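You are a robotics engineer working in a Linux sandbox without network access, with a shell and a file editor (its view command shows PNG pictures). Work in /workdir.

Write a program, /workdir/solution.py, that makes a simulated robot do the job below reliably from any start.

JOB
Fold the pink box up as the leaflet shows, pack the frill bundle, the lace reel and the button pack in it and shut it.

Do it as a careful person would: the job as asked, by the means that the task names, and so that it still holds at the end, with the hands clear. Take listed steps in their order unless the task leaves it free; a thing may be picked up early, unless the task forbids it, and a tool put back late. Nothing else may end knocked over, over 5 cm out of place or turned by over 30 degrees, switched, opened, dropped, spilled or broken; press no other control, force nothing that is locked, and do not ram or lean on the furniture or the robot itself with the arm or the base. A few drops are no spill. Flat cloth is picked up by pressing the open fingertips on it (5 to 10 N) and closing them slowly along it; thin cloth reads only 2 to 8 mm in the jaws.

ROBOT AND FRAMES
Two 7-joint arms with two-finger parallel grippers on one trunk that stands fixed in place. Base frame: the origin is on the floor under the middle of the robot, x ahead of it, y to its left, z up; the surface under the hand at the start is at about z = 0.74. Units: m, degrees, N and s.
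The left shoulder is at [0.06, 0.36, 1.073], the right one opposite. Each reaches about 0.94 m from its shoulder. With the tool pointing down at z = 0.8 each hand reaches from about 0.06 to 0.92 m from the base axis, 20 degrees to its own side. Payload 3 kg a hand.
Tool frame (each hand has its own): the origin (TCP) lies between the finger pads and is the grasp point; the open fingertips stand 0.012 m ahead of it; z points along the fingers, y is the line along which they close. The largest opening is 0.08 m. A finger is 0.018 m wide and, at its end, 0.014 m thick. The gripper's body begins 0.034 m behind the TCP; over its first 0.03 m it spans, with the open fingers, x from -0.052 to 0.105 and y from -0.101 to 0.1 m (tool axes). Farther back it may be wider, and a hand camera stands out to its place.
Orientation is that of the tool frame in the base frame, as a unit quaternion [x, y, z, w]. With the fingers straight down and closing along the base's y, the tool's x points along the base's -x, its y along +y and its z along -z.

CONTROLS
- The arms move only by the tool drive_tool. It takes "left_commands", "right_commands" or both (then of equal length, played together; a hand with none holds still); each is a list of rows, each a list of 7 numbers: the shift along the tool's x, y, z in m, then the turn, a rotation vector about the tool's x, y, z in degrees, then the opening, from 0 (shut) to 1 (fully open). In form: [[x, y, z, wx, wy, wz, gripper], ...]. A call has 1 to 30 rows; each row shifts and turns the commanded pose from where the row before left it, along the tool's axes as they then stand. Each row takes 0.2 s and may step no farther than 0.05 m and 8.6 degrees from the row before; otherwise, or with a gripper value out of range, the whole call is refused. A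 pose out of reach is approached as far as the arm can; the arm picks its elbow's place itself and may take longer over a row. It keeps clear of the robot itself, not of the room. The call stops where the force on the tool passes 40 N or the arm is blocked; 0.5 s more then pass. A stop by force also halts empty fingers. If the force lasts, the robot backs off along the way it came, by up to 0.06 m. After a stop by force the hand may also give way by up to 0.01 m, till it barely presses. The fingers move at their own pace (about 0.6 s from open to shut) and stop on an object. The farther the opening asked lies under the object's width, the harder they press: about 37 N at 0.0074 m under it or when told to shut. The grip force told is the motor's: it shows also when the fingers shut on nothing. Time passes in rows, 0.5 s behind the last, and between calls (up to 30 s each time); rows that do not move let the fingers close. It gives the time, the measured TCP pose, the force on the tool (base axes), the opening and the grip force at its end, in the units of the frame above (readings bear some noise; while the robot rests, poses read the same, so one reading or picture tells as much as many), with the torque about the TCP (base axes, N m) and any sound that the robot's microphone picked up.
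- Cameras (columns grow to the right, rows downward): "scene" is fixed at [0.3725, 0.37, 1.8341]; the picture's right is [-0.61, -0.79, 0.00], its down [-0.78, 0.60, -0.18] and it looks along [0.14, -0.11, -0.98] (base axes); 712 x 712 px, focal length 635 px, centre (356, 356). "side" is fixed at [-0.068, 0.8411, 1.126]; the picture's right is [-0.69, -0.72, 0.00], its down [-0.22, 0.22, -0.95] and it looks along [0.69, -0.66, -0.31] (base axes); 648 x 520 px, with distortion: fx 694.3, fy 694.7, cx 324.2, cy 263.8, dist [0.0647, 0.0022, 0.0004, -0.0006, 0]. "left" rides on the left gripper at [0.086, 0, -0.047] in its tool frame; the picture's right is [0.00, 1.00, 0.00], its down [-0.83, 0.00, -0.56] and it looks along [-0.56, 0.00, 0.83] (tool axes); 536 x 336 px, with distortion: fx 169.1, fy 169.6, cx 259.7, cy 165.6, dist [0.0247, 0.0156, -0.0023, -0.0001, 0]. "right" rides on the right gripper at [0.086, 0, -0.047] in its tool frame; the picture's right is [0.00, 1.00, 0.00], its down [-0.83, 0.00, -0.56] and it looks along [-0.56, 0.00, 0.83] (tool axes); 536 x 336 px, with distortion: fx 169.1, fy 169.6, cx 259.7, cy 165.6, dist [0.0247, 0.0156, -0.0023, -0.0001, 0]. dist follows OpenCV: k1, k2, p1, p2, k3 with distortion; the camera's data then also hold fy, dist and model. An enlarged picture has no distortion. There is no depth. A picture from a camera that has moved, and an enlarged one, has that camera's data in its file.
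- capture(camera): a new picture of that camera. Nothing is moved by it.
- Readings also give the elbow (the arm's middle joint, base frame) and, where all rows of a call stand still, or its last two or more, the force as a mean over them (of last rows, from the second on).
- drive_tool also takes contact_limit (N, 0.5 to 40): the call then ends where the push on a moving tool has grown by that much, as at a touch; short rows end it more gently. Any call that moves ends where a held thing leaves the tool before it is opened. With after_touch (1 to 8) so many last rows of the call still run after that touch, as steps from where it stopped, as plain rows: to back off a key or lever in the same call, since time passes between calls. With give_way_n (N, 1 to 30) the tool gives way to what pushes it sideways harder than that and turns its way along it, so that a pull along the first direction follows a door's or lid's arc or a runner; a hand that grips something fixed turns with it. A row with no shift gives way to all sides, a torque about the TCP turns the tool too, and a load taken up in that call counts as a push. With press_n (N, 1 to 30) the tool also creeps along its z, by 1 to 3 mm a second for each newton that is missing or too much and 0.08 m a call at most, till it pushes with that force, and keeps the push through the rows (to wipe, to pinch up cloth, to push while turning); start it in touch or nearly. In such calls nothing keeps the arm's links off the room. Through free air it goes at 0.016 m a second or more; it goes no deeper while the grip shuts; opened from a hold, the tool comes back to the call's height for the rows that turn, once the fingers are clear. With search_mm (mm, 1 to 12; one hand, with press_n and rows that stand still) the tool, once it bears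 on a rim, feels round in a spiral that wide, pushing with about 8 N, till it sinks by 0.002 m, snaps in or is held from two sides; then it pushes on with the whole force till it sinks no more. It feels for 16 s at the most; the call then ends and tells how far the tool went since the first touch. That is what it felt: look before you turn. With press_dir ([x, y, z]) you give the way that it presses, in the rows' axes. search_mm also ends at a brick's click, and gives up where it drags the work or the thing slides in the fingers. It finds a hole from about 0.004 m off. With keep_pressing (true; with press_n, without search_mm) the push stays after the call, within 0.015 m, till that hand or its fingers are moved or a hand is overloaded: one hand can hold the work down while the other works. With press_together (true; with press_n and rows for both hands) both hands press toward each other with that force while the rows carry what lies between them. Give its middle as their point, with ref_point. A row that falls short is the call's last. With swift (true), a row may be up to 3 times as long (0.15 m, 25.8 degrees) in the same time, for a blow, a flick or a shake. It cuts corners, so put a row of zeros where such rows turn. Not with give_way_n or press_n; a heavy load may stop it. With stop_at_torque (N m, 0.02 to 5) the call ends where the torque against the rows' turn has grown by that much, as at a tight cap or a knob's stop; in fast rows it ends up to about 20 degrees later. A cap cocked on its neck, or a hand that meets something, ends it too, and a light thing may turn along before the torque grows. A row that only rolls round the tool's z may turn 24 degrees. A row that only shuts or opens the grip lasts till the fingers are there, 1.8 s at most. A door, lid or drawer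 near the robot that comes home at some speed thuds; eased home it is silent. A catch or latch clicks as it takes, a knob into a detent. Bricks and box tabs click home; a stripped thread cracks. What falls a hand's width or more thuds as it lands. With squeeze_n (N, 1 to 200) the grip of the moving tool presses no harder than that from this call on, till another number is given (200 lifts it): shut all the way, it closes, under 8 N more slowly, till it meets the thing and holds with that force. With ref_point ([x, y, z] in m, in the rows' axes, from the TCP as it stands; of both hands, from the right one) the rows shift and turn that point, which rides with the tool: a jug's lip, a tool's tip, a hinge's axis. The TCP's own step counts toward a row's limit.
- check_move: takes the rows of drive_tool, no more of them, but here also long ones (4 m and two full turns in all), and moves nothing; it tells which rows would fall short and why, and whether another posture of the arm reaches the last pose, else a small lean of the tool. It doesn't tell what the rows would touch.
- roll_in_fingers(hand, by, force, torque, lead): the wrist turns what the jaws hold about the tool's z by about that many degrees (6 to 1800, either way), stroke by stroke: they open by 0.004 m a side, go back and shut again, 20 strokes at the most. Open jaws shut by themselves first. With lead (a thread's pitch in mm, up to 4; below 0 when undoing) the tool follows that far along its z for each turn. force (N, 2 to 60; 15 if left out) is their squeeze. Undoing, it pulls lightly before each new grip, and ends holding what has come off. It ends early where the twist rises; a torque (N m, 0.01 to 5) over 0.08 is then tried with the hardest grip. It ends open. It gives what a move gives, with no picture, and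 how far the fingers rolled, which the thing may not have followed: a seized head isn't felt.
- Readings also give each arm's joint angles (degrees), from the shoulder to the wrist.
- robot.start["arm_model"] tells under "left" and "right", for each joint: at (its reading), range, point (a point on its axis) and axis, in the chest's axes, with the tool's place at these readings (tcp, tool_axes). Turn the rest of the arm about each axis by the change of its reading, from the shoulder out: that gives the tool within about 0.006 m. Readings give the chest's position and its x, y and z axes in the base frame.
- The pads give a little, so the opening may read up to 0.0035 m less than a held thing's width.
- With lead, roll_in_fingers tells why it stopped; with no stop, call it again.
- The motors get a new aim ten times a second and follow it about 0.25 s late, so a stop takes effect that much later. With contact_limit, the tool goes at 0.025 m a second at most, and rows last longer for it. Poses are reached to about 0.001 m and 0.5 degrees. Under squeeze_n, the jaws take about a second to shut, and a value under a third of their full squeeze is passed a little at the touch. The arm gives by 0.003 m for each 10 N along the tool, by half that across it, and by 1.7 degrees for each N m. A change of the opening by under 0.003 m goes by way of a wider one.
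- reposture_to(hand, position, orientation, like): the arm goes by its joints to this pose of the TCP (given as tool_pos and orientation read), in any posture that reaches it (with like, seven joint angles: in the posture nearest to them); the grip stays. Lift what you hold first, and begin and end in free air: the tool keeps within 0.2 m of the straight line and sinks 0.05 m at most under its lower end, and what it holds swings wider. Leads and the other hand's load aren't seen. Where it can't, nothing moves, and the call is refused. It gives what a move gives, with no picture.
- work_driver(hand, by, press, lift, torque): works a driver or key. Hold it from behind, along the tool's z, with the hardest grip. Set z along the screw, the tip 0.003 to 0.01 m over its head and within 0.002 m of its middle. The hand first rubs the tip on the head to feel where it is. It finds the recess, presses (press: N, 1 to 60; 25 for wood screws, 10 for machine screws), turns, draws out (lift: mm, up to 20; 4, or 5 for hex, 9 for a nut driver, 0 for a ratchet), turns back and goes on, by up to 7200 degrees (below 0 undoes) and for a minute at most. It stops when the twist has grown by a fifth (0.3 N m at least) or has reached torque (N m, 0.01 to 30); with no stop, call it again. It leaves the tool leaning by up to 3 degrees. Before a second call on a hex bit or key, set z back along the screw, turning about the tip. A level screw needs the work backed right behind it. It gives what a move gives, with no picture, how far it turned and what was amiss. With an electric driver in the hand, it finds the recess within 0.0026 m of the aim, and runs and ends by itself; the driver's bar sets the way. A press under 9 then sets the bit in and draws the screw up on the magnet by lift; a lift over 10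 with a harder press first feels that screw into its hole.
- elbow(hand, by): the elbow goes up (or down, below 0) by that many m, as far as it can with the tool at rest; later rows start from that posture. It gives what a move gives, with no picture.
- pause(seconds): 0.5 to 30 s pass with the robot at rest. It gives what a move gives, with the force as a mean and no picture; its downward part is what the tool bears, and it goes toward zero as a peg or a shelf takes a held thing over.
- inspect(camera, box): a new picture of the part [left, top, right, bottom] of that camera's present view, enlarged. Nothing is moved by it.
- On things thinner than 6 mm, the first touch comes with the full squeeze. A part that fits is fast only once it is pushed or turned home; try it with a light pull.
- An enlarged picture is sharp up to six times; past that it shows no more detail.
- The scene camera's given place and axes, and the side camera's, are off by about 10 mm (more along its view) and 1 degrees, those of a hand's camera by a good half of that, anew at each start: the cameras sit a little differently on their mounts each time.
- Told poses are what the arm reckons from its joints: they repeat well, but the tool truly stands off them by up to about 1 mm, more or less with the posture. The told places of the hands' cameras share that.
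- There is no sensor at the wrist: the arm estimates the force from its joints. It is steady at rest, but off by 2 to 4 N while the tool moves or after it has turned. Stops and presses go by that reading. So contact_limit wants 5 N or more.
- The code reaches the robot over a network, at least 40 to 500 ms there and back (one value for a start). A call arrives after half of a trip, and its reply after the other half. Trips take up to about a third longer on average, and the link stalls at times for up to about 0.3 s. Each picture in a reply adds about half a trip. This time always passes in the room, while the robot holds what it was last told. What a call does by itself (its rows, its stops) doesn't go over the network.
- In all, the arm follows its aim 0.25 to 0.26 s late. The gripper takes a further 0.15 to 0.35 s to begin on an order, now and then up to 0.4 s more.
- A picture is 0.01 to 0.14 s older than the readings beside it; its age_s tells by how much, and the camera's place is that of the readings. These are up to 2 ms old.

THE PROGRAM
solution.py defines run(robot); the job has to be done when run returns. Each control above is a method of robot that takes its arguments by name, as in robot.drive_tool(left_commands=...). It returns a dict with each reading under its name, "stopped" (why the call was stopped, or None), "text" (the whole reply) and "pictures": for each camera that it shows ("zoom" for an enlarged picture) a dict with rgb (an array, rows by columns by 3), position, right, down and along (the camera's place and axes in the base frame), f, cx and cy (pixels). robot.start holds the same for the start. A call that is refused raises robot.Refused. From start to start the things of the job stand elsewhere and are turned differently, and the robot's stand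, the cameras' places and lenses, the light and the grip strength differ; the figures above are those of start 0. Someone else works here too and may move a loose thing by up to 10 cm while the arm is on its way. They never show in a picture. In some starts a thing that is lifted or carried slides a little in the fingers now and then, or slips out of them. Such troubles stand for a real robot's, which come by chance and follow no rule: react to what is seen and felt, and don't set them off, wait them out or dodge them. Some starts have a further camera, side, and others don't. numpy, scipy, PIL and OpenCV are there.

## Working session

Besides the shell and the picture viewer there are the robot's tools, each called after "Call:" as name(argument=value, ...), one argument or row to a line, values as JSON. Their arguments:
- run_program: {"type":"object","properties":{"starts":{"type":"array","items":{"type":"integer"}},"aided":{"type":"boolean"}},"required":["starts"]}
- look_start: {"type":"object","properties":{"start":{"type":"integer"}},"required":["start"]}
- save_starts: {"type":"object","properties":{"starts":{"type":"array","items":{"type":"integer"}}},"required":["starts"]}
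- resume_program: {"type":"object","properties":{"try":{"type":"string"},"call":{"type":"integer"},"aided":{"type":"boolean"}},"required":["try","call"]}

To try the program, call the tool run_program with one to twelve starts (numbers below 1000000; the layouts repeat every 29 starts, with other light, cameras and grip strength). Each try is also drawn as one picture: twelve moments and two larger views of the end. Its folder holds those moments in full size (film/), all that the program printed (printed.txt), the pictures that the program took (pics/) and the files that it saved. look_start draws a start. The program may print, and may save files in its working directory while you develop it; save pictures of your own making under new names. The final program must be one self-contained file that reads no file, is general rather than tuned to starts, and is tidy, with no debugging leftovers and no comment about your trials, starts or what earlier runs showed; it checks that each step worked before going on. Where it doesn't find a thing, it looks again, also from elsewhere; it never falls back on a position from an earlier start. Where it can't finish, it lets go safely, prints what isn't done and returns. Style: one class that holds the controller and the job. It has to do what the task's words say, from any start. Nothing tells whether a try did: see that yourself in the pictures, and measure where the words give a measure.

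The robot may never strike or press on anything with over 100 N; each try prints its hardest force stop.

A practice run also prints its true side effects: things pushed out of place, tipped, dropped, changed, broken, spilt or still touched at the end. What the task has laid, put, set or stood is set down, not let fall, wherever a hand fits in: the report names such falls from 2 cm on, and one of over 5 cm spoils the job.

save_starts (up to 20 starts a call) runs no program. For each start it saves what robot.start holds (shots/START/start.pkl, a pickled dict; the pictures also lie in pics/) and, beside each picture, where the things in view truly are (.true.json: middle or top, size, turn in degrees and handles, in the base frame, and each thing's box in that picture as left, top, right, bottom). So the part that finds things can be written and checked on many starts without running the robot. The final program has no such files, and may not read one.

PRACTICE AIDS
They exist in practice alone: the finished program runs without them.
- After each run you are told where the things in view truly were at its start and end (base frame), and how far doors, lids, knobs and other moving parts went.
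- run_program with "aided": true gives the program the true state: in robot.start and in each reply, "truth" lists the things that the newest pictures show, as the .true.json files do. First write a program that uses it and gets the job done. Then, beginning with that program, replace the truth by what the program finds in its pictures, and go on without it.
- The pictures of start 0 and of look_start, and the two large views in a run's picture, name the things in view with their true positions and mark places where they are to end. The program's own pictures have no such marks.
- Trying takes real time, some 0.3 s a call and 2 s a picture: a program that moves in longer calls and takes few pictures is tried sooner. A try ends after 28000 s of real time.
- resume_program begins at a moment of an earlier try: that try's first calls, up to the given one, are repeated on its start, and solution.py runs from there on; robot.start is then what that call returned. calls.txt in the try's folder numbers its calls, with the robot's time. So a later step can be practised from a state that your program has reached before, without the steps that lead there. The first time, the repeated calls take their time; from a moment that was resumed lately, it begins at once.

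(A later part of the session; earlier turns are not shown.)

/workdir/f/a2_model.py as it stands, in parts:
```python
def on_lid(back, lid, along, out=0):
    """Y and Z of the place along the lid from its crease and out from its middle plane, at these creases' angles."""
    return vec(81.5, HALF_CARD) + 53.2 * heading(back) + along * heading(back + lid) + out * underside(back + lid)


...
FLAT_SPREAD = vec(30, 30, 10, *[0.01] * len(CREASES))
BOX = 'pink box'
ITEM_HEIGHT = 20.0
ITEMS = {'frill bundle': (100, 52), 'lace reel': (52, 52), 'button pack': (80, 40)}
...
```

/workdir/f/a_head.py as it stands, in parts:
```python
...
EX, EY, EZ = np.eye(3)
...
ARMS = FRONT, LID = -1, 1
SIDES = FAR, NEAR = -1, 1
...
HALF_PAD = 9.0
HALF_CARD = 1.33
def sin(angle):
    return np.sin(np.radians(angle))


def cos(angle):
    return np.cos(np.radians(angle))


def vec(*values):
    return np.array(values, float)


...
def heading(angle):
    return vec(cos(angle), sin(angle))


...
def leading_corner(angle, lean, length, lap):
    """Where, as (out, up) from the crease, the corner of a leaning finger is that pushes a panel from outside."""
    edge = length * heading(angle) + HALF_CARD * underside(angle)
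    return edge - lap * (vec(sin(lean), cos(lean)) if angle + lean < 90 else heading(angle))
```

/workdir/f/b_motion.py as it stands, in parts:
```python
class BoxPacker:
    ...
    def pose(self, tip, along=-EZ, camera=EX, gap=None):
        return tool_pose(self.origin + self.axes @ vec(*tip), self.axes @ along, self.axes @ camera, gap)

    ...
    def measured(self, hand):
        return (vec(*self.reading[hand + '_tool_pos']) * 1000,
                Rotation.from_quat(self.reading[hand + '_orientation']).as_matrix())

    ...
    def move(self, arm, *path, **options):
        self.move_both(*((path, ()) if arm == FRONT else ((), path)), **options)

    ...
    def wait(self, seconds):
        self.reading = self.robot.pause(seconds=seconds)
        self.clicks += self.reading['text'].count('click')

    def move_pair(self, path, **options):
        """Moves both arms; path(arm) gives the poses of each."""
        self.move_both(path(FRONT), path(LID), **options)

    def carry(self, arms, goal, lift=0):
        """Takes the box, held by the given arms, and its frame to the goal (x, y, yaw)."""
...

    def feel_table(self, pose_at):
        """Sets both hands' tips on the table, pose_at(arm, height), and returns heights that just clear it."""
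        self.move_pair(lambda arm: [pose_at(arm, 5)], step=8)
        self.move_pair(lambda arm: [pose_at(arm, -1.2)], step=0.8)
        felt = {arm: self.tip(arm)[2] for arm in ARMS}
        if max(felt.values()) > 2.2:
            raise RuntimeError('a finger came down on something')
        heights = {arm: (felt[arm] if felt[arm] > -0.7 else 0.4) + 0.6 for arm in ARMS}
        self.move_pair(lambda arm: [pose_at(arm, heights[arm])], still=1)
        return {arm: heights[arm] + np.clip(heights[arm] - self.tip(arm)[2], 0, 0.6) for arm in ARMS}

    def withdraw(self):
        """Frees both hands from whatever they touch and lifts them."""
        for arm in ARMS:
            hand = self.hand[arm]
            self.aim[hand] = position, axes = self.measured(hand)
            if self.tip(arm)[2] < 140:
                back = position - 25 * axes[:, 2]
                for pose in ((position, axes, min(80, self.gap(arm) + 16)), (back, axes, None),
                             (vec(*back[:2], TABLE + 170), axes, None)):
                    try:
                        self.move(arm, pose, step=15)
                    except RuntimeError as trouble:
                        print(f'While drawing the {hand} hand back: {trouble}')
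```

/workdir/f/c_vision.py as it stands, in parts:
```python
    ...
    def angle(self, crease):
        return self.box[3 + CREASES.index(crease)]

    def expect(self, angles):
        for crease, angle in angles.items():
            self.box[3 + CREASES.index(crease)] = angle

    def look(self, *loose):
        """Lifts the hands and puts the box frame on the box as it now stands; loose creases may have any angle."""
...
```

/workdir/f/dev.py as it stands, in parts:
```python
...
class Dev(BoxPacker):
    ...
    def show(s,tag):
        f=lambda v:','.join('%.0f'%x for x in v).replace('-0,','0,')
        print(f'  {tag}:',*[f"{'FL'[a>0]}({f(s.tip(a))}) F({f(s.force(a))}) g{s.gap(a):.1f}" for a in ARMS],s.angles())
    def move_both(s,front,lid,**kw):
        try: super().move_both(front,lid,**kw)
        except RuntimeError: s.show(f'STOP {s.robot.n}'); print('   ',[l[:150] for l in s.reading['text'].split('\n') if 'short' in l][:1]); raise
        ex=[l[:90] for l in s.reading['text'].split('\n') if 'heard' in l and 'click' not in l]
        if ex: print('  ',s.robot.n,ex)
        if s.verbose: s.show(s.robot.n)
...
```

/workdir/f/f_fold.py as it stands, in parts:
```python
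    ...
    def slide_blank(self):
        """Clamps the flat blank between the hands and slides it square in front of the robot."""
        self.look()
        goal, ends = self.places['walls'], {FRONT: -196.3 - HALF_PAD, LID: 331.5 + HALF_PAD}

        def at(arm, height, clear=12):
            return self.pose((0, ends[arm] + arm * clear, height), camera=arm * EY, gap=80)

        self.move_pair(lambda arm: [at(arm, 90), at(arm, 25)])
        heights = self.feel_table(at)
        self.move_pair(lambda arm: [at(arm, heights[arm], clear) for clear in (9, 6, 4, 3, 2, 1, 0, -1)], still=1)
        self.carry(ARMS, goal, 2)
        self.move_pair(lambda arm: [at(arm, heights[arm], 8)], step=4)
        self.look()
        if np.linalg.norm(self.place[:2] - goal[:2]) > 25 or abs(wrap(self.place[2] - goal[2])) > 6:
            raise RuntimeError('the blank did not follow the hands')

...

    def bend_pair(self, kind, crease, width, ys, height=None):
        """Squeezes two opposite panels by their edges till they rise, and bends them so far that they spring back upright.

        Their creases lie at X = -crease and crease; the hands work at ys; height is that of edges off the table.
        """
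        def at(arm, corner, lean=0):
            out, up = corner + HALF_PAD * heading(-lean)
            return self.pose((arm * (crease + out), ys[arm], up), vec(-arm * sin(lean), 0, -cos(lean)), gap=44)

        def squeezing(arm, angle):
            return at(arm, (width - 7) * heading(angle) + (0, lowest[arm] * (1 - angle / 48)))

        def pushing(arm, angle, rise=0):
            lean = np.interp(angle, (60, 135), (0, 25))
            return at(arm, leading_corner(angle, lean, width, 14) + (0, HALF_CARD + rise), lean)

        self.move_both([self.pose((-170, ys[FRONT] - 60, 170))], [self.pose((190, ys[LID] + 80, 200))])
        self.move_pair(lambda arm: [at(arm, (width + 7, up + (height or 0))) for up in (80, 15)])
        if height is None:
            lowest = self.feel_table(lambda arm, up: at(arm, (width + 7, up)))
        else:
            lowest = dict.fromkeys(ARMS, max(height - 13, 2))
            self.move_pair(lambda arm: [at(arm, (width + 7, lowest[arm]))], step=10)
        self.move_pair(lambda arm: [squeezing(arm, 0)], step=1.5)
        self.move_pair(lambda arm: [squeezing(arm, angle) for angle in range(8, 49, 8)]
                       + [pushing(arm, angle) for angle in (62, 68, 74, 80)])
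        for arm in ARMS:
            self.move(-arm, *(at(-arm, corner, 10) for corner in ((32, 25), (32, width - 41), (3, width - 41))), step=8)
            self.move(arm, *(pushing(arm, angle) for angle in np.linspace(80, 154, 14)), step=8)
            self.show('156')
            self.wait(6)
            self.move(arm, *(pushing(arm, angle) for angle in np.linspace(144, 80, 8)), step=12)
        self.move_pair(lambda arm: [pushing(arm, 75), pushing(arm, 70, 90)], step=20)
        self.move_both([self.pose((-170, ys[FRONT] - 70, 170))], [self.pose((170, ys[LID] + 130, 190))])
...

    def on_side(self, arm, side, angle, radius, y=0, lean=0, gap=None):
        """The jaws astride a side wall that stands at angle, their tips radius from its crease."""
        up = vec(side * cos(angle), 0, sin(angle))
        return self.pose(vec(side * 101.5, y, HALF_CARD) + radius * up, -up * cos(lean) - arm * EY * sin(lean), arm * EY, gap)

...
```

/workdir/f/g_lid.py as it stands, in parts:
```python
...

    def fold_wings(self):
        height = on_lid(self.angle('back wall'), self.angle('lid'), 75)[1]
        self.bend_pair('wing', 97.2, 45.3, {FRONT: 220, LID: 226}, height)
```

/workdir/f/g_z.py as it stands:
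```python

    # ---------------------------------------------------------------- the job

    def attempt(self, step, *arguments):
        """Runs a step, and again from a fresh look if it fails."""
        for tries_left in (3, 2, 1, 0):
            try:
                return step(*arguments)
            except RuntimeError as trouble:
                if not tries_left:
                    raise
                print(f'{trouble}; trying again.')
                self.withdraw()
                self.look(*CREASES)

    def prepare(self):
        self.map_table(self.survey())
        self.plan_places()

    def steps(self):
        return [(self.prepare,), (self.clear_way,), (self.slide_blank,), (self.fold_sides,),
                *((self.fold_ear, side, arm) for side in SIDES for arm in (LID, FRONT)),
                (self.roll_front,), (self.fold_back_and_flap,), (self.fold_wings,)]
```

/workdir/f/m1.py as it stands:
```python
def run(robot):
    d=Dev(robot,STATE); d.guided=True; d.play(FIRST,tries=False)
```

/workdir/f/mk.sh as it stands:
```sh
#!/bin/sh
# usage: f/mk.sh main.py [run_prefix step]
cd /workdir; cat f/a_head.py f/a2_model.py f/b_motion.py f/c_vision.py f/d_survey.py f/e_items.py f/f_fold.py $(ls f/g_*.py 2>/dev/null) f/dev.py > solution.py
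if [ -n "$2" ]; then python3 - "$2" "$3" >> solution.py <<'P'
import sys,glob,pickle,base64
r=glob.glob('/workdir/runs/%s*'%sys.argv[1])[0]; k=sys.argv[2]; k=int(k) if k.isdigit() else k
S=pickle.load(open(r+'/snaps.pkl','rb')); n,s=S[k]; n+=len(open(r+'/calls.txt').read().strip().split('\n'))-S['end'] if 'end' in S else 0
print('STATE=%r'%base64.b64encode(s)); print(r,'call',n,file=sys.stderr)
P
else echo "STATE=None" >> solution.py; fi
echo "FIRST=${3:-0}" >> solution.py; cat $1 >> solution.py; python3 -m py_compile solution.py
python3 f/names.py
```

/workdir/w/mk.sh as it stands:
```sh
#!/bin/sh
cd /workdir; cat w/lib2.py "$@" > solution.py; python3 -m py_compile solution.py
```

Call:
run_program(
  starts=[9,15],
  aided=true,
)

```text
start 9: the program ran to its end; ended at 117 s after 60 calls; force stops 0; side effects: none; picture: runs/046_start9/film.png
truly, at the start (base frame, m): pink box middle [0.565, 0.156, 0.741], turned 149.0 degrees; frill bundle middle [0.526, 0.456, 0.75], turned -107.0 degrees; pink box inside top [0.564, 0.155, 0.743], turned 149.0 degrees; lace reel middle [0.509, -0.227, 0.75], turned 30.0 degrees; button pack middle [0.643, -0.34, 0.75], turned -81.0 degrees; pink box right front ear middle [0.512, 0.315, 0.741], turned to -0.0 degrees (shut 90.0, open 0.0); pink box right side middle [0.456, 0.223, 0.741], turned to 0.0 degrees (shut 90.0, open 0.0); pink box front wall middle [0.621, 0.249, 0.741], turned to -0.0 degrees (shut 90.0, open 0.0); pink box wall top middle [0.637, 0.274, 0.741], turned to -0.0 degrees (shut 90.0, open 0.0); pink box inner wall middle [0.652, 0.299, 0.741], turned to -0.0 degrees (shut 90.0, open 0.0); pink box left lid wing middle [0.554, -0.088, 0.741], turned to 0.0 degrees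 (shut 90.0, open 0.0); pink box right back ear middle [0.4, 0.131, 0.741], turned to 0.0 degrees (shut 90.0, open 0.0); pink box lid flap middle [0.404, -0.108, 0.741], turned to 0.0 degrees (shut 90.0, open 0.0); pink box lid middle [0.455, -0.024, 0.741], turned to -0.0 degrees (shut 90.0, open 0.0); pink box back wall middle [0.509, 0.064, 0.741], turned to -0.0 degrees (shut 90.0, open 0.0); pink box left back ear middle [0.618, -0.002, 0.741], turned to 0.0 degrees (shut 90.0, open 0.0)
truly, at the end (base frame, m): pink box middle [0.55, 0.141, 0.742], turned 154.0 degrees; frill bundle middle [0.526, 0.456, 0.75], turned -107.0 degrees; pink box inside top [0.549, 0.14, 0.743], turned 154.0 degrees; lace reel middle [0.508, -0.371, 0.75], turned 29.0 degrees; button pack middle [0.625, -0.383, 0.75], turned -90.0 degrees; pink box right front ear middle [0.483, 0.294, 0.742], turned to 0.1 degrees (shut 90.0, open 0.0); pink box front wall middle [0.598, 0.238, 0.741], turned to 0.0 degrees (shut 90.0, open 0.0); pink box right side middle [0.435, 0.198, 0.741], turned to -0.0 degrees (shut 90.0, open 0.0); pink box wall top middle [0.611, 0.265, 0.742], turned to 0.1 degrees (shut 90.0, open 0.0); pink box left lid wing middle [0.56, -0.103, 0.742], turned to 0.0 degrees (shut 90.0, open 0.0); pink box inner wall middle [0.624, 0.291, 0.742], turned to 0.1 degrees (shut 90.0, open 0.0); pink box lid flap middle [0.412, -0.136, 0.742], turned to -0.0 degrees (shut 90.0, open 0.0); pink box right back ear middle [0.387, 0.102, 0.742], turned to 0.0 degrees (shut 90.0, open 0.0); pink box lid middle [0.456, -0.048, 0.742], turned to 0.0 degrees (shut 90.0, open 0.0); pink box back wall middle [0.502, 0.044, 0.741], turned to -0.0 degrees (shut 90.0, open 0.0);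 pink box left front ear middle [0.712, 0.18, 0.742], turned to 0.0 degrees (shut 90.0, open 0.0)
truly, parts that move: pink box right front ear turns from 90 (shut) to 0 (open) degrees: -0 at the start, -0 to 0.1 on the way, 0.1 at the end; pink box right side turns from 90 (shut) to 0 (open) degrees: 0 at the start, 0 to 0 on the way, -0 at the end; pink box front wall turns from 90 (shut) to 0 (open) degrees: -0 at the start, -0 to -0 on the way, 0 at the end; pink box wall top turns from 90 (shut) to 0 (open) degrees: -0 at the start, -0 to 0.1 on the way, 0.1 at the end; pink box inner wall turns from 90 (shut) to 0 (open) degrees: -0 at the start, -0 to 0.1 on the way, 0.1 at the end; pink box left lid wing turns from 90 (shut) to 0 (open) degrees: 0 at the start, 0 to 0 on the way, 0 at the end; pink box right back ear turns from 90 (shut) to 0 (open) degrees: 0 at the start, 0 to 0 on the way, 0 at the end; pink box lid flap turns from 90 (shut) to 0 (open) degrees: 0 at the start, 0 to 0 on the way, -0 at the end
0 prepar;   frill z368 0.87 e[3.1 1.4 1.1]
1 clear_; 2 slide_; FAILED the blank did not follow the hands
t 115.5 calls 60 bench [np.float64(515.0), np.float64(515.0)]  |1,-0 y0 t0

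start 15: the program ran to its end; ended at 88 s after 53 calls; force stops 1, the hardest at 40 N; side effects: none; picture: runs/046_start15/film.png
truly, at the start (base frame, m): pink box middle [0.461, -0.08, 0.741], turned 24.0 degrees; frill bundle middle [0.507, 0.34, 0.75], turned 96.0 degrees; pink box inside top [0.461, -0.078, 0.743], turned 24.0 degrees; lace reel middle [0.499, -0.544, 0.75], turned -15.0 degrees; button pack middle [0.4, -0.47, 0.75], turned -50.0 degrees; box leaflet middle [0.815, -0.066, 0.873], turned -103.0 degrees; pink box right side middle [0.579, -0.028, 0.741], turned to 0.0 degrees (shut 90.0, open 0.0); pink box right front ear middle [0.622, -0.126, 0.741], turned to -0.0 degrees (shut 90.0, open 0.0); pink box right back ear middle [0.535, 0.071, 0.741], turned to 0.0 degrees (shut 90.0, open 0.0); pink box inner wall middle [0.53, -0.233, 0.741], turned to -0.0 degrees (shut 90.0, open 0.0); pink box left front ear middle [0.388, -0.23, 0.741], turned to -0.0 degrees (shut 90.0, open 0.0); pink box wall top middle [0.518, -0.206, 0.741], turned to -0.0 degrees (shut 90.0, open 0.0); pink box right lid wing middle [0.482, 0.164, 0.741], turned to 0.0 degrees (shut 90.0, open 0.0); pink box front wall middle [0.505, -0.179, 0.741], turned to -0.0 degrees (shut 90.0, open 0.0); pink box back wall middle [0.418, 0.019, 0.741], turned to -0.0 degrees (shut 90.0, open 0.0); yellow t-shirt middle [0.672, -0.544, 0.748], its own corners (two of the hem, then the upper outer ends) [[0.738, -0.423, 0.742], [0.731, -0.424, 0.756], [0.809, -0.524, 0.749], [0.819, -0.535, 0.75]], the middle of its top edge [0.576, -0.446, 0.763], 32% lying open
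truly, at the end (base frame, m): pink box middle [0.482, -0.043, 0.741], turned 0.0 degrees; frill bundle middle [0.458, 0.401, 0.75], turned 91.0 degrees; pink box inside top [0.482, -0.041, 0.743], turned 0.0 degrees; lace reel middle [0.499, -0.544, 0.75], turned -15.0 degrees; button pack middle [0.4, -0.47, 0.75], turned -50.0 degrees; pink box left side middle [0.355, -0.042, 0.749], turned to 16.0 degrees (shut 90.0, open 0.0); pink box right side middle [0.609, -0.044, 0.752], turned to 22.9 degrees (shut 90.0, open 0.0); pink box right front ear middle [0.608, -0.151, 0.752], turned to 0.0 degrees (shut 90.0, open 0.0); pink box left back ear middle [0.356, 0.066, 0.749], turned to 0.2 degrees (shut 90.0, open 0.0); pink box left front ear middle [0.355, -0.149, 0.749], turned to 0.0 degrees (shut 90.0, open 0.0); pink box right back ear middle [0.609, 0.064, 0.752], turned to 0.2 degrees (shut 90.0, open 0.0); pink box front wall middle [0.482, -0.151, 0.742], turned to 0.1 degrees (shut 90.0, open 0.0); pink box back wall middle [0.483, 0.066, 0.742], turned to 0.0 degrees (shut 90.0, open 0.0); box leaflet middle [0.815, -0.066, 0.873], turned -103.0 degrees; pink box wall top middle [0.481, -0.181, 0.742], turned to -0.0 degrees (shut 90.0, open 0.0); pink box left lid wing middle [0.367, 0.173, 0.742], turned to 0.5 degrees (shut 90.0, open 0.0)
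truly, parts that move: pink box right side turns from 90 (shut) to 0 (open) degrees: 0 at the start, 0 to 22.9 on the way, 22.9 at the end; pink box right front ear turns from 90 (shut) to 0 (open) degrees: -0 at the start, -0 to -0 on the way, 0 at the end; pink box right back ear turns from 90 (shut) to 0 (open) degrees: 0 at the start, 0 to 0.2 on the way, 0.2 at the end; pink box inner wall turns from 90 (shut) to 0 (open) degrees: -0 at the start, -0 to -0 on the way, -0 at the end; pink box left front ear turns from 90 (shut) to 0 (open) degrees: -0 at the start, -0 to -0 on the way, 0 at the end; pink box wall top turns from 90 (shut) to 0 (open) degrees: -0 at the start, -0 to -0 on the way, -0 at the end; pink box right lid wing turns from 90 (shut) to 0 (open) degrees: 0 at the start, 0 to 0 on the way, 0 at the end; pink box front wall turns from 90 (shut) to 0 (open) degrees: -0 at the start, -0 to 0.1 on the way, 0.1 at the end
0 prepar;   frill z368 0.60 e[ 1.4 -2.4 -4.5]
1 clear_;   frill z189 0.89 e[ 5.6 -1.8 -1.5]
  frill z367 0.70 e[-9.8 -2.6  1.5]
2 slide_; 3 fold_s;   STOP 53: F(-146,-22,42) F(0,1,-2) g43.9 L(146,19,35) F(-4,3,0) g43.9 sF=23 sN=16 |-2,-2 y0 t0
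    []
FAILED stopped in row 9 (left hand): the force on the tool passed its limit at 40 N (the readings are from after the stop); the commanded pose is now the measured one
t 87.7 calls 53 bench [np.float64(480.0), np.float64(480.0)]  |-2,-2 y0 t0
```

```bash
cd /workdir; python3 - <<'E'
p='f/b_motion.py'; s=open(p).read()
a=s.index("    def feel_table"); b=s.index("    def withdraw")
s=s[:a]+'''    def feel_table(self, pose_at):
        """Sets both hands' tips on the table, pose_at(arm, height), and returns heights that just clear it."""
        def reached(arm, height):
            return height + self.measured(self.hand[arm])[0][2] - pose_at(arm, height)[0][2]

        self.move_pair(lambda arm: [pose_at(arm, 5)], step=8)
        self.move_pair(lambda arm: [pose_at(arm, -1.2)], step=0.8)
        felt = {arm: reached(arm, -1.2) for arm in ARMS}
        if max(felt.values()) > 2.2:
            raise RuntimeError('a finger came down on something')
        heights = {arm: (felt[arm] if felt[arm] > -0.7 else 0.4) + 0.6 for arm in ARMS}
        self.move_pair(lambda arm: [pose_at(arm, heights[arm])], still=1)
        return {arm: heights[arm] + np.clip(heights[arm] - reached(arm, heights[arm]), 0, 0.6) for arm in ARMS}

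'''+s[b:]
open(p,'w').write(s)
p='f/f_fold.py'; s=open(p).read()
s=s.replace("{FRONT: -196.3 - HALF_PAD, LID: 331.5 + HALF_PAD}","{FRONT: 196.7, LID: 331.9}")
s=s.replace("""            return self.pose((0, ends[arm] + arm * clear, height), camera=arm * EY, gap=80)
""","""            out, up = vec(ends[arm] + clear, height) + HALF_PAD * heading(12)
            return self.pose((0, arm * out, up), vec(0, arm * sin(12), -cos(12)), arm * EY, 80)
""")
s=s.replace("""        self.carry(ARMS, goal, 2)
""","""        self.show('clamp'); print(heights)
        self.carry(ARMS, goal, 1.5)
        self.show('slid')
""")
s=s.replace("""        def squeezing(arm, angle):
            return at(arm, (width - 7) * heading(angle) + (0, lowest[arm] * (1 - angle / 48)))
""","""        def beside(arm, up):
            return at(arm, (width + 8, up), -8)

        def squeezing(arm, angle):
            return at(arm, (width - 5) * heading(angle) + (0, lowest[arm] * (1 - angle / 48)), angle / 6 - 8)
""")
s=s.replace("[at(arm, (width + 7, up + (height or 0))) for up in (80, 15)]","[beside(arm, up + (height or 0)) for up in (80, 15)]")
s=s.replace("self.feel_table(lambda arm, up: at(arm, (width + 7, up)))","self.feel_table(beside)")
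s=s.replace("[at(arm, (width + 7, lowest[arm]))], step=10)","[beside(arm, lowest[arm])], step=10)")
s=s.replace("dict.fromkeys(ARMS, max(height - 13, 2))","dict.fromkeys(ARMS, max(height - 10, 2))")
s=s.replace("""        self.move_pair(lambda arm: [squeezing(arm, angle) for angle in range(8, 49, 8)]
""","""        self.show('sq'); self.move_pair(lambda arm: [squeezing(arm, 8)]); self.show('8'); self.move_pair(lambda arm: [squeezing(arm, 16)]); self.show('16')
        self.move_pair(lambda arm: [squeezing(arm, angle) for angle in range(24, 49, 8)]
""")
open(p,'w').write(s)
E
f/mk.sh f/m1.py
```

```text
(no output)
```

Call:
run_program(
  starts=[9,15],
  aided=true,
)

```text
start 9: the program ran to its end; ended at 138 s after 70 calls; force stops 1, the hardest at 44 N; side effects: none; picture: runs/047_start9/film.png
truly, at the start (base frame, m): pink box middle [0.565, 0.156, 0.741], turned 149.0 degrees; frill bundle middle [0.526, 0.456, 0.75], turned -107.0 degrees; pink box inside top [0.564, 0.155, 0.743], turned 149.0 degrees; lace reel middle [0.509, -0.227, 0.75], turned 30.0 degrees; button pack middle [0.643, -0.34, 0.75], turned -81.0 degrees; pink box right front ear middle [0.512, 0.315, 0.741], turned to -0.0 degrees (shut 90.0, open 0.0); pink box right side middle [0.456, 0.223, 0.741], turned to 0.0 degrees (shut 90.0, open 0.0); pink box front wall middle [0.621, 0.249, 0.741], turned to -0.0 degrees (shut 90.0, open 0.0); pink box wall top middle [0.637, 0.274, 0.741], turned to -0.0 degrees (shut 90.0, open 0.0); pink box inner wall middle [0.652, 0.299, 0.741], turned to -0.0 degrees (shut 90.0, open 0.0); pink box left lid wing middle [0.554, -0.088, 0.741], turned to 0.0 degrees (shut 90.0, open 0.0); pink box right back ear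 middle [0.4, 0.131, 0.741], turned to 0.0 degrees (shut 90.0, open 0.0); pink box lid flap middle [0.404, -0.108, 0.741], turned to 0.0 degrees (shut 90.0, open 0.0); pink box lid middle [0.455, -0.024, 0.741], turned to -0.0 degrees (shut 90.0, open 0.0); pink box back wall middle [0.509, 0.064, 0.741], turned to -0.0 degrees (shut 90.0, open 0.0); pink box left back ear middle [0.618, -0.002, 0.741], turned to 0.0 degrees (shut 90.0, open 0.0)
truly, at the end (base frame, m): pink box middle [0.519, 0.042, 0.741], turned -180.0 degrees; frill bundle middle [0.526, 0.456, 0.75], turned -107.0 degrees; pink box inside top [0.519, 0.04, 0.743], turned -180.0 degrees; lace reel middle [0.508, -0.371, 0.75], turned 29.0 degrees; button pack middle [0.602, -0.384, 0.75], turned -90.0 degrees; pink box right side middle [0.396, 0.042, 0.757], turned to 36.0 degrees (shut 90.0, open 0.0); pink box left side middle [0.642, 0.042, 0.757], turned to 36.5 degrees (shut 90.0, open 0.0); pink box left front ear middle [0.642, 0.15, 0.757], turned to 0.0 degrees (shut 90.0, open 0.0); pink box right back ear middle [0.396, -0.065, 0.757], turned to 0.1 degrees (shut 90.0, open 0.0); pink box right front ear middle [0.396, 0.15, 0.757], turned to 0.0 degrees (shut 90.0, open 0.0); pink box left back ear middle [0.642, -0.065, 0.757], turned to 0.1 degrees (shut 90.0, open 0.0); pink box front wall middle [0.519, 0.15, 0.742], turned to 0.0 degrees (shut 90.0, open 0.0); pink box back wall middle [0.519, -0.066, 0.742], turned to 0.1 degrees (shut 90.0, open 0.0); pink box wall top middle [0.519, 0.18, 0.742], turned to -0.0 degrees (shut 90.0, open 0.0); pink box inner wall middle [0.519, 0.21, 0.742], turned to -0.0 degrees (shut 90.0, open 0.0); pink box right lid wing middle [0.401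, -0.172, 0.742], turned to 0.0 degrees (shut 90.0, open 0.0)
truly, parts that move: pink box right front ear turns from 90 (shut) to 0 (open) degrees: -0 at the start, -0 to -0 on the way, 0 at the end; pink box right side turns from 90 (shut) to 0 (open) degrees: 0 at the start, -1.8 to 75.1 on the way, 36 at the end; pink box front wall turns from 90 (shut) to 0 (open) degrees: -0 at the start, -0 to -0 on the way, 0 at the end; pink box wall top turns from 90 (shut) to 0 (open) degrees: -0 at the start, -0 to -0 on the way, -0 at the end; pink box inner wall turns from 90 (shut) to 0 (open) degrees: -0 at the start, -0 to -0 on the way, -0 at the end; pink box left lid wing turns from 90 (shut) to 0 (open) degrees: 0 at the start, 0 to 0 on the way, 0 at the end; pink box right back ear turns from 90 (shut) to 0 (open) degrees: 0 at the start, 0 to 0.1 on the way, 0.1 at the end; pink box lid flap turns from 90 (shut) to 0 (open) degrees: 0 at the start, 0 to 0 on the way, -0 at the end
0 prepar;   frill z368 0.87 e[3.  1.4 1.6]
1 clear_; 2 slide_;   clamp: F(0,-206,3) F(2,-7,-2) g80.0 L(0,339,4) F(2,7,1) g80.0  |0,-2 y0 t0
{-1: np.float64(1.1910235738343773), 1: np.float64(1.3910235738344228)}
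  slid: F(0,-206,3) F(1,-6,2) g80.0 L(-1,340,3) F(1,4,-1) g80.0  |1,-2 y0 t0
  look 0.97 e[ 1.7 -0.1 -0.3]  
3 fold_s;   sq: F(-164,-21,5) F(-11,-2,0) g44.0 L(163,19,1) F(13,7,-2) g44.0  |-0,-0 y0 t0
  8: F(-163,-21,11) F(-11,0,-1) g44.0 L(163,19,6) F(14,3,-3) g44.0 sF=3 sN=3 |-0,-1 y0 t1
  16: F(-164,-22,18) F(-15,-1,-0) g44.0 L(162,19,13) F(16,5,-4) g44.0 sN=5 |-0,-1 y1 t1
  STOP 70: F(-127,-22,50) F(1,-1,1) g44.0 L(124,17,49) F(2,5,-2) g44.0 sF=36 sN=36 |-3,-1 y0 t0
    []
FAILED stopped in row 3 (right hand): the force on the tool passed its limit at 44 N (the readings are from after the stop); the commanded pose is now the measured one
t 137.5 calls 70 bench [np.float64(515.0), np.float64(515.0)]  |-3,-1 y0 t0

start 15: the program ran to its end; ended at 86 s after 54 calls; force stops 1, the hardest at 44 N; side effects: none; picture: runs/047_start15/film.png
truly, at the start (base frame, m): pink box middle [0.461, -0.08, 0.741], turned 24.0 degrees; frill bundle middle [0.507, 0.34, 0.75], turned 96.0 degrees; pink box inside top [0.461, -0.078, 0.743], turned 24.0 degrees; lace reel middle [0.499, -0.544, 0.75], turned -15.0 degrees; button pack middle [0.4, -0.47, 0.75], turned -50.0 degrees; box leaflet middle [0.815, -0.066, 0.873], turned -103.0 degrees; pink box right side middle [0.579, -0.028, 0.741], turned to 0.0 degrees (shut 90.0, open 0.0); pink box right front ear middle [0.622, -0.126, 0.741], turned to -0.0 degrees (shut 90.0, open 0.0); pink box right back ear middle [0.535, 0.071, 0.741], turned to 0.0 degrees (shut 90.0, open 0.0); pink box inner wall middle [0.53, -0.233, 0.741], turned to -0.0 degrees (shut 90.0, open 0.0); pink box left front ear middle [0.388, -0.23, 0.741], turned to -0.0 degrees (shut 90.0, open 0.0); pink box wall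 top middle [0.518, -0.206, 0.741], turned to -0.0 degrees (shut 90.0, open 0.0); pink box right lid wing middle [0.482, 0.164, 0.741], turned to 0.0 degrees (shut 90.0, open 0.0); pink box front wall middle [0.505, -0.179, 0.741], turned to -0.0 degrees (shut 90.0, open 0.0); pink box back wall middle [0.418, 0.019, 0.741], turned to -0.0 degrees (shut 90.0, open 0.0); yellow t-shirt middle [0.672, -0.544, 0.748], its own corners (two of the hem, then the upper outer ends) [[0.738, -0.423, 0.742], [0.731, -0.424, 0.756], [0.809, -0.524, 0.749], [0.819, -0.535, 0.75]], the middle of its top edge [0.576, -0.446, 0.763], 32% lying open
truly, at the end (base frame, m): pink box middle [0.48, -0.042, 0.741], turned 0.0 degrees; frill bundle middle [0.455, 0.402, 0.75], turned 90.0 degrees; pink box inside top [0.48, -0.04, 0.743], turned 0.0 degrees; lace reel middle [0.499, -0.544, 0.75], turned -15.0 degrees; button pack middle [0.4, -0.47, 0.75], turned -50.0 degrees; pink box left side middle [0.354, -0.041, 0.752], turned to 24.2 degrees (shut 90.0, open 0.0); pink box right side middle [0.605, -0.042, 0.753], turned to 26.6 degrees (shut 90.0, open 0.0); pink box left back ear middle [0.354, 0.067, 0.752], turned to 0.1 degrees (shut 90.0, open 0.0); pink box right front ear middle [0.604, -0.15, 0.753], turned to 0.0 degrees (shut 90.0, open 0.0); pink box right back ear middle [0.605, 0.065, 0.753], turned to 0.1 degrees (shut 90.0, open 0.0); pink box left front ear middle [0.353, -0.148, 0.752], turned to 0.0 degrees (shut 90.0, open 0.0); pink box front wall middle [0.479, -0.15, 0.742], turned to 0.1 degrees (shut 90.0, open 0.0); pink box back wall middle [0.48, 0.067, 0.742], turned to 0.1 degrees (shut 90.0, open 0.0); box leaflet middle [0.815, -0.066, 0.873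], turned -103.0 degrees; pink box wall top middle [0.479, -0.18, 0.742], turned to 0.0 degrees (shut 90.0, open 0.0); pink box left lid wing middle [0.363, 0.174, 0.742], turned to 0.3 degrees (shut 90.0, open 0.0)
truly, parts that move: pink box right side turns from 90 (shut) to 0 (open) degrees: 0 at the start, 0 to 26.6 on the way, 26.6 at the end; pink box right front ear turns from 90 (shut) to 0 (open) degrees: -0 at the start, -0 to -0 on the way, 0 at the end; pink box right back ear turns from 90 (shut) to 0 (open) degrees: 0 at the start, 0 to 0.1 on the way, 0.1 at the end; pink box inner wall turns from 90 (shut) to 0 (open) degrees: -0 at the start, -0 to -0 on the way, -0 at the end; pink box left front ear turns from 90 (shut) to 0 (open) degrees: -0 at the start, -0 to -0 on the way, 0 at the end; pink box wall top turns from 90 (shut) to 0 (open) degrees: -0 at the start, -0 to -0 on the way, 0 at the end; pink box right lid wing turns from 90 (shut) to 0 (open) degrees: 0 at the start, 0 to 0 on the way, 0 at the end; pink box front wall turns from 90 (shut) to 0 (open) degrees: -0 at the start, -0 to 0.1 on the way, 0.1 at the end
0 prepar;   frill z368 0.60 e[ 0.7 -2.5 -4.7]
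1 clear_;   frill z189 0.89 e[ 4.  -1.9 -3.2]
  frill z368 0.69 e[-3.8 -2.5 -6.2]
2 slide_;   clamp: F(0,-205,2) F(2,1,-2) g80.0 L(0,341,3) F(0,2,2) g80.0  |1,-0 y0 t0
{-1: np.float64(1.3910235738344), 1: np.float64(2.0910235738344456)}
  slid: F(0,-205,3) F(4,-2,1) g80.0 L(0,340,4) F(2,2,4) g80.0  |2,-1 y0 t0
3 fold_s;   sq: F(-163,-21,3) F(-7,-1,-2) g44.2 L(164,22,3) F(5,5,4) g44.1  |0,-0 y0 t0
  8: F(-163,-22,9) F(-10,-2,-2) g44.2 L(163,22,8) F(5,5,1) g44.1 sF=2 |0,-0 y-0 t0
  16: F(-162,-21,16) F(-11,-2,-1) g44.2 L(164,22,14) F(9,5,1) g44.1 sN=3 |0,-0 y-0 t1
  STOP 54: F(-140,-22,45) F(0,-1,-0) g43.9 L(141,21,42) F(-3,2,0) g43.9 sF=27 sN=24 |-2,-1 y-0 t0
    []
FAILED stopped in row 8 (left hand): the force on the tool passed its limit at 44 N (the readings are from after the stop); the commanded pose is now the measured one
t 85.6 calls 54 bench [np.float64(480.0), np.float64(480.0)]  |-2,-1 y-0 t0
```

```bash
cd /workdir; python3 - <<'E'
p='f/f_fold.py'; s=open(p).read()
s=s.replace("        self.show('clamp'); print(heights)\n","").replace("        self.show('slid')\n","")
a=s.index("    def bend_pair"); b=s.index("    def on_side")
s=s[:a]+'''    def outside(self, kind, arm, corner, lean=0):
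        """FRONT at the far and LID at the near one of a pair of panels, the fingers' leading corner (out, up) from its crease."""
        crease, _, y = PAIRS[kind]
        out, up = corner + HALF_PAD * heading(-lean)
        return self.pose((arm * (crease + out), y, up), vec(-arm * sin(lean), 0, -cos(lean)), gap=44)

    def bending(self, kind, arm, angle, clear=0, rise=0):
        lean = np.interp(angle, (60, 135), (0, 25))
        return self.outside(kind, arm, leading_corner(angle, lean, PAIRS[kind][1], 14) + (clear, HALF_CARD + rise), lean)

    def stand_by(self, kind):
        """Takes the hands past each other, on their way to or from a pair of panels."""
        y = PAIRS[kind][2]
        self.move_both([self.pose((-170, y - 90, 170))], [self.pose((180, y + 110, 195))])

    def check_pair(self, kind, expected, least):
        panels = [(kind, side) for side in SIDES]
        self.stand_by(kind)
        self.expect(dict.fromkeys(panels, expected))
        self.look(*panels)
        if min(map(self.angle, panels)) < least:
            raise RuntimeError(f'a {kind} did not stay up')

    def bend_pair(self, kind):
        """In turn, one hand stops the box at its panel's foot while the other bends its own so far that it springs back upright."""
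        foot = PAIRS[kind][1] - 41
        for arm in ARMS:
            self.move(-arm, *(self.outside(kind, -arm, corner, 10) for corner in ((11, foot), (3, foot))), step=8)
            self.show('stop')
            self.move(arm, *(self.bending(kind, arm, angle) for angle in np.linspace(80, 154, 14)), step=8)
            self.show('154')
            self.wait(6)
            self.move(arm, *(self.bending(kind, arm, angle) for angle in np.linspace(144, 72, 8)), step=12)
            self.move(-arm, self.bending(kind, -arm, 62), step=8)
        self.move_pair(lambda arm: [self.bending(kind, arm, 62, 0, 90)], step=20)
        self.check_pair(kind, 88, 76)
        self.show('end')

    def start_sides(self):
        """Pushes on the edges of both side walls at once, so that they rise from the table."""
        def at(arm, angle, radius, rise=0):
            return self.outside('side', arm, radius * heading(angle) + (0, rise), min(angle / 6 - 8, 0))

        self.stand_by('side')
        self.move_pair(lambda arm: [at(arm, 0, 61, 80), at(arm, 0, 61, 15)])
        heights = self.feel_table(lambda arm, height: at(arm, 0, 61, height))
        self.move_pair(lambda arm: [at(arm, 0, 47, heights[arm])], step=1.5)
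        self.move_pair(lambda arm: [at(arm, angle, 47, heights[arm]) for angle in range(8, 73, 8)])
        self.show('72')
        self.wait(4)
        self.move_pair(lambda arm: [at(arm, *stop) for stop in ((58, 50), (45, 55), (32, 62), (32, 75, 80))], step=20)
        self.check_pair('side', 40, 22)

    def fold_sides(self):
        first = {arm: self.angle(('side', arm)) for arm in ARMS}
        self.stand_by('side')
        self.move_pair(lambda arm: [self.bending('side', arm, first[arm], 9, rise) for rise in (90, 40)])
        self.move_pair(lambda arm: [self.bending('side', arm, first[arm], 9)], step=15)
        self.move_pair(lambda arm: [self.bending('side', arm, angle) for angle in np.linspace(first[arm], 80, 8)], step=6)
        self.bend_pair('side')

'''+s[b:]
open(p,'w').write(s)
p='f/g_lid.py'; s=open(p).read()
a=s.index("    def fold_wings")
s=s[:a]+'''    def fold_wings(self):
        """Squeezes the wings by their edges till they rise, and bends them upright."""
        def at(arm, angle, radius, rise=0):
            return self.outside('wing', arm, radius * heading(angle) + (0, rise + low * (1 - angle / 48)), angle / 6 - 8)

        low = max(on_lid(self.angle('back wall'), self.angle('lid'), 75)[1] - 13, 2)
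        self.stand_by('wing')
        self.move_pair(lambda arm: [at(arm, 0, 54, 90), at(arm, 0, 54, 20)])
        self.move_pair(lambda arm: [at(arm, 0, 54)], step=10)
        self.move_pair(lambda arm: [at(arm, 0, 39)], step=1.5)
        self.move_pair(lambda arm: [at(arm, angle, 39) for angle in range(8, 49, 8)]
                       + [self.bending('wing', arm, angle) for angle in (62, 68, 74, 80)])
        self.bend_pair('wing')
'''
open(p,'w').write(s)
p='f/a2_model.py'; s=open(p).read()
s=s.replace("BOX = 'pink box'\n","PAIRS = {'side': (101.5, 53.0, 0), 'wing': (97.2, 45.3, 224)}\nBOX = 'pink box'\n")
open(p,'w').write(s)
p='f/g_z.py'; s=open(p).read()
s=s.replace("(self.fold_sides,),","(self.start_sides,), (self.fold_sides,),")
open(p,'w').write(s)
E
f/mk.sh f/m1.py
```

```text
(no output)
```

Call:
run_program(
  starts=[9,15],
  aided=true,
)

```text
start 9: the program ran to its end; ended at 75 s after 40 calls; force stops 0; side effects: button pack was let fall 2 cm into its place; picture: runs/048_start9/film.png
truly, at the start (base frame, m): pink box middle [0.565, 0.156, 0.741], turned 149.0 degrees; frill bundle middle [0.526, 0.456, 0.75], turned -107.0 degrees; pink box inside top [0.564, 0.155, 0.743], turned 149.0 degrees; lace reel middle [0.509, -0.227, 0.75], turned 30.0 degrees; button pack middle [0.643, -0.34, 0.75], turned -81.0 degrees; pink box right front ear middle [0.512, 0.315, 0.741], turned to -0.0 degrees (shut 90.0, open 0.0); pink box right side middle [0.456, 0.223, 0.741], turned to 0.0 degrees (shut 90.0, open 0.0); pink box front wall middle [0.621, 0.249, 0.741], turned to -0.0 degrees (shut 90.0, open 0.0); pink box wall top middle [0.637, 0.274, 0.741], turned to -0.0 degrees (shut 90.0, open 0.0); pink box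 inner wall middle [0.652, 0.299, 0.741], turned to -0.0 degrees (shut 90.0, open 0.0); pink box left lid wing middle [0.554, -0.088, 0.741], turned to 0.0 degrees (shut 90.0, open 0.0); pink box right back ear middle [0.4, 0.131, 0.741], turned to 0.0 degrees (shut 90.0, open 0.0); pink box lid flap middle [0.404, -0.108, 0.741], turned to 0.0 degrees (shut 90.0, open 0.0); pink box lid middle [0.455, -0.024, 0.741], turned to -0.0 degrees (shut 90.0, open 0.0); pink box back wall middle [0.509, 0.064, 0.741], turned to -0.0 degrees (shut 90.0, open 0.0); pink box left back ear middle [0.618, -0.002, 0.741], turned to 0.0 degrees (shut 90.0, open 0.0)
truly, at the end (base frame, m): pink box middle [0.565, 0.156, 0.741], turned 149.0 degrees; frill bundle middle [0.526, 0.456, 0.75], turned -107.0 degrees; pink box inside top [0.564, 0.155, 0.743], turned 149.0 degrees; lace reel middle [0.508, -0.371, 0.75], turned 29.0 degrees; button pack middle [0.641, -0.341, 0.75], turned -82.0 degrees; yellow t-shirt middle [0.822, -0.394, 0.748], its own corners (two of the hem, then the upper outer ends) [[0.888, -0.273, 0.742], [0.881, -0.274, 0.756], [0.959, -0.374, 0.749], [0.968, -0.385, 0.75]], the middle of its top edge [0.726, -0.296, 0.763], 32% lying open; pink box left lid wing middle [0.554, -0.088, 0.741], turned to 0.0 degrees (shut 90.0, open 0.0); pink box lid flap middle [0.404, -0.108, 0.741], turned to 0.0 degrees (shut 90.0, open 0.0); pink box right front ear middle [0.512, 0.315, 0.741], turned to -0.0 degrees (shut 90.0, open 0.0); pink box left back ear middle [0.618, -0.002, 0.741], turned to 0.0 degrees (shut 90.0, open 0.0); pink box lid middle [0.455, -0.024, 0.741], turned to -0.0 degrees (shut 90.0, open 0.0); pink box right side middle [0.456, 0.223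, 0.741], turned to 0.0 degrees (shut 90.0, open 0.0); pink box inner wall middle [0.652, 0.299, 0.741], turned to -0.0 degrees (shut 90.0, open 0.0); pink box wall top middle [0.637, 0.274, 0.741], turned to -0.0 degrees (shut 90.0, open 0.0); pink box front wall middle [0.621, 0.249, 0.741], turned to -0.0 degrees (shut 90.0, open 0.0); pink box back wall middle [0.509, 0.064, 0.741], turned to -0.0 degrees (shut 90.0, open 0.0)
truly, parts that move: pink box right front ear turns from 90 (shut) to 0 (open) degrees: -0 at the start, -0 to -0 on the way, -0 at the end; pink box right side turns from 90 (shut) to 0 (open) degrees: 0 at the start, 0 to 0 on the way, 0 at the end; pink box front wall turns from 90 (shut) to 0 (open) degrees: -0 at the start, -0 to -0 on the way, -0 at the end; pink box wall top turns from 90 (shut) to 0 (open) degrees: -0 at the start, -0 to -0 on the way, -0 at the end; pink box inner wall turns from 90 (shut) to 0 (open) degrees: -0 at the start, -0 to -0 on the way, -0 at the end; pink box left lid wing turns from 90 (shut) to 0 (open) degrees: 0 at the start, 0 to 0 on the way, 0 at the end; pink box right back ear turns from 90 (shut) to 0 (open) degrees: 0 at the start, 0 to 0 on the way, 0 at the end; pink box lid flap turns from 90 (shut) to 0 (open) degrees: 0 at the start, 0 to 0 on the way, 0 at the end
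0 prepar;   frill z368 0.87 e[2.9 1.1 1.9]
1 clear_;   STOP 40: F(279,-174,290) F(1,-1,-1) g80.0 L(-324,383,41) F(2,-2,0) g0.0  |1,0 y0 t0
    []
FAILED stopped in row 1 (right hand): the held thing left the tool; the commanded pose is now the measured one
t 74.4 calls 40 bench [np.float64(515.0), np.float64(515.0)]  |1,0 y0 t0

start 15: the program ran to its end; ended at 75 s after 47 calls; force stops 0; side effects: none; picture: runs/048_start15/film.png
truly, at the start (base frame, m): pink box middle [0.461, -0.08, 0.741], turned 24.0 degrees; frill bundle middle [0.507, 0.34, 0.75], turned 96.0 degrees; pink box inside top [0.461, -0.078, 0.743], turned 24.0 degrees; lace reel middle [0.499, -0.544, 0.75], turned -15.0 degrees; button pack middle [0.4, -0.47, 0.75], turned -50.0 degrees; box leaflet middle [0.815, -0.066, 0.873], turned -103.0 degrees; pink box right side middle [0.579, -0.028, 0.741], turned to 0.0 degrees (shut 90.0, open 0.0); pink box right front ear middle [0.622, -0.126, 0.741], turned to -0.0 degrees (shut 90.0, open 0.0); pink box right back ear middle [0.535, 0.071, 0.741], turned to 0.0 degrees (shut 90.0, open 0.0); pink box inner wall middle [0.53, -0.233, 0.741], turned to -0.0 degrees (shut 90.0, open 0.0); pink box left front ear middle [0.388, -0.23, 0.741], turned to -0.0 degrees (shut 90.0, open 0.0); pink box wall top middle [0.518, -0.206, 0.741], turned to -0.0 degrees (shut 90.0, open 0.0); pink box right lid wing middle [0.482, 0.164, 0.741], turned to 0.0 degrees (shut 90.0, open 0.0); pink box front wall middle [0.505, -0.179, 0.741], turned to -0.0 degrees (shut 90.0, open 0.0); pink box back wall middle [0.418, 0.019, 0.741], turned to -0.0 degrees (shut 90.0, open 0.0); yellow t-shirt middle [0.672, -0.544, 0.748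], its own corners (two of the hem, then the upper outer ends) [[0.738, -0.423, 0.742], [0.731, -0.424, 0.756], [0.809, -0.524, 0.749], [0.819, -0.535, 0.75]], the middle of its top edge [0.576, -0.446, 0.763], 32% lying open
truly, at the end (base frame, m): pink box middle [0.476, -0.041, 0.741], turned 0.0 degrees; frill bundle middle [0.447, 0.401, 0.75], turned 90.0 degrees; pink box inside top [0.476, -0.039, 0.743], turned 0.0 degrees; lace reel middle [0.499, -0.544, 0.75], turned -15.0 degrees; button pack middle [0.4, -0.47, 0.75], turned -50.0 degrees; pink box right side middle [0.604, -0.041, 0.742], turned to 0.0 degrees (shut 90.0, open 0.0); pink box right front ear middle [0.604, -0.148, 0.742], turned to 0.0 degrees (shut 90.0, open 0.0); pink box right back ear middle [0.603, 0.067, 0.742], turned to 0.0 degrees (shut 90.0, open 0.0); pink box left side middle [0.347, -0.041, 0.742], turned to 0.0 degrees (shut 90.0, open 0.0); pink box left back ear middle [0.347, 0.067, 0.742], turned to 0.1 degrees (shut 90.0, open 0.0); box leaflet middle [0.815, -0.066, 0.873], turned -103.0 degrees; pink box left front ear middle [0.348, -0.148, 0.742], turned to 0.0 degrees (shut 90.0, open 0.0); pink box front wall middle [0.476, -0.149, 0.742], turned to 0.0 degrees (shut 90.0, open 0.0); pink box back wall middle [0.475, 0.068, 0.741], turned to 0.0 degrees (shut 90.0, open 0.0); pink box left lid wing middle [0.358, 0.174, 0.742], turned to 0.0 degrees (shut 90.0, open 0.0); pink box wall top middle [0.476, -0.179, 0.742], turned to -0.0 degrees (shut 90.0, open 0.0)
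truly, parts that move: pink box right side turns from 90 (shut) to 0 (open) degrees: 0 at the start, 0 to 0 on the way, 0 at the end; pink box right front ear turns from 90 (shut) to 0 (open) degrees: -0 at the start, -0 to -0 on the way, 0 at the end; pink box right back ear turns from 90 (shut) to 0 (open) degrees: 0 at the start, 0 to 0 on the way, 0 at the end; pink box inner wall turns from 90 (shut) to 0 (open) degrees: -0 at the start, -0 to -0 on the way, -0 at the end; pink box left front ear turns from 90 (shut) to 0 (open) degrees: -0 at the start, -0 to -0 on the way, 0 at the end; pink box wall top turns from 90 (shut) to 0 (open) degrees: -0 at the start, -0 to -0 on the way, -0 at the end; pink box right lid wing turns from 90 (shut) to 0 (open) degrees: 0 at the start, 0 to 0 on the way, 0 at the end; pink box front wall turns from 90 (shut) to 0 (open) degrees: -0 at the start, -0 to -0 on the way, 0 at the end
0 prepar;   frill z368 0.59 e[ 1.  -2.6 -3.2]
1 clear_;   frill z188 0.88 e[ 5.3 -1.1  1.2]
2 slide_; 3 start_;   STOP 47: F(-172,-1,81) F(-1,0,-0) g43.9 L(177,48,132) F(-4,2,0) g43.9  |0,-0 y1 t0
    ['left hand out of reach, approached as far as the arm can: row 3 (row 3: the arm would meet the other arm; short by 0.03 m and 2.0 degrees)']
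FAILED a pose is out of reach
t 75.0 calls 47 bench [np.float64(480.0), np.float64(480.0)]  |0,-0 y1 t0
```

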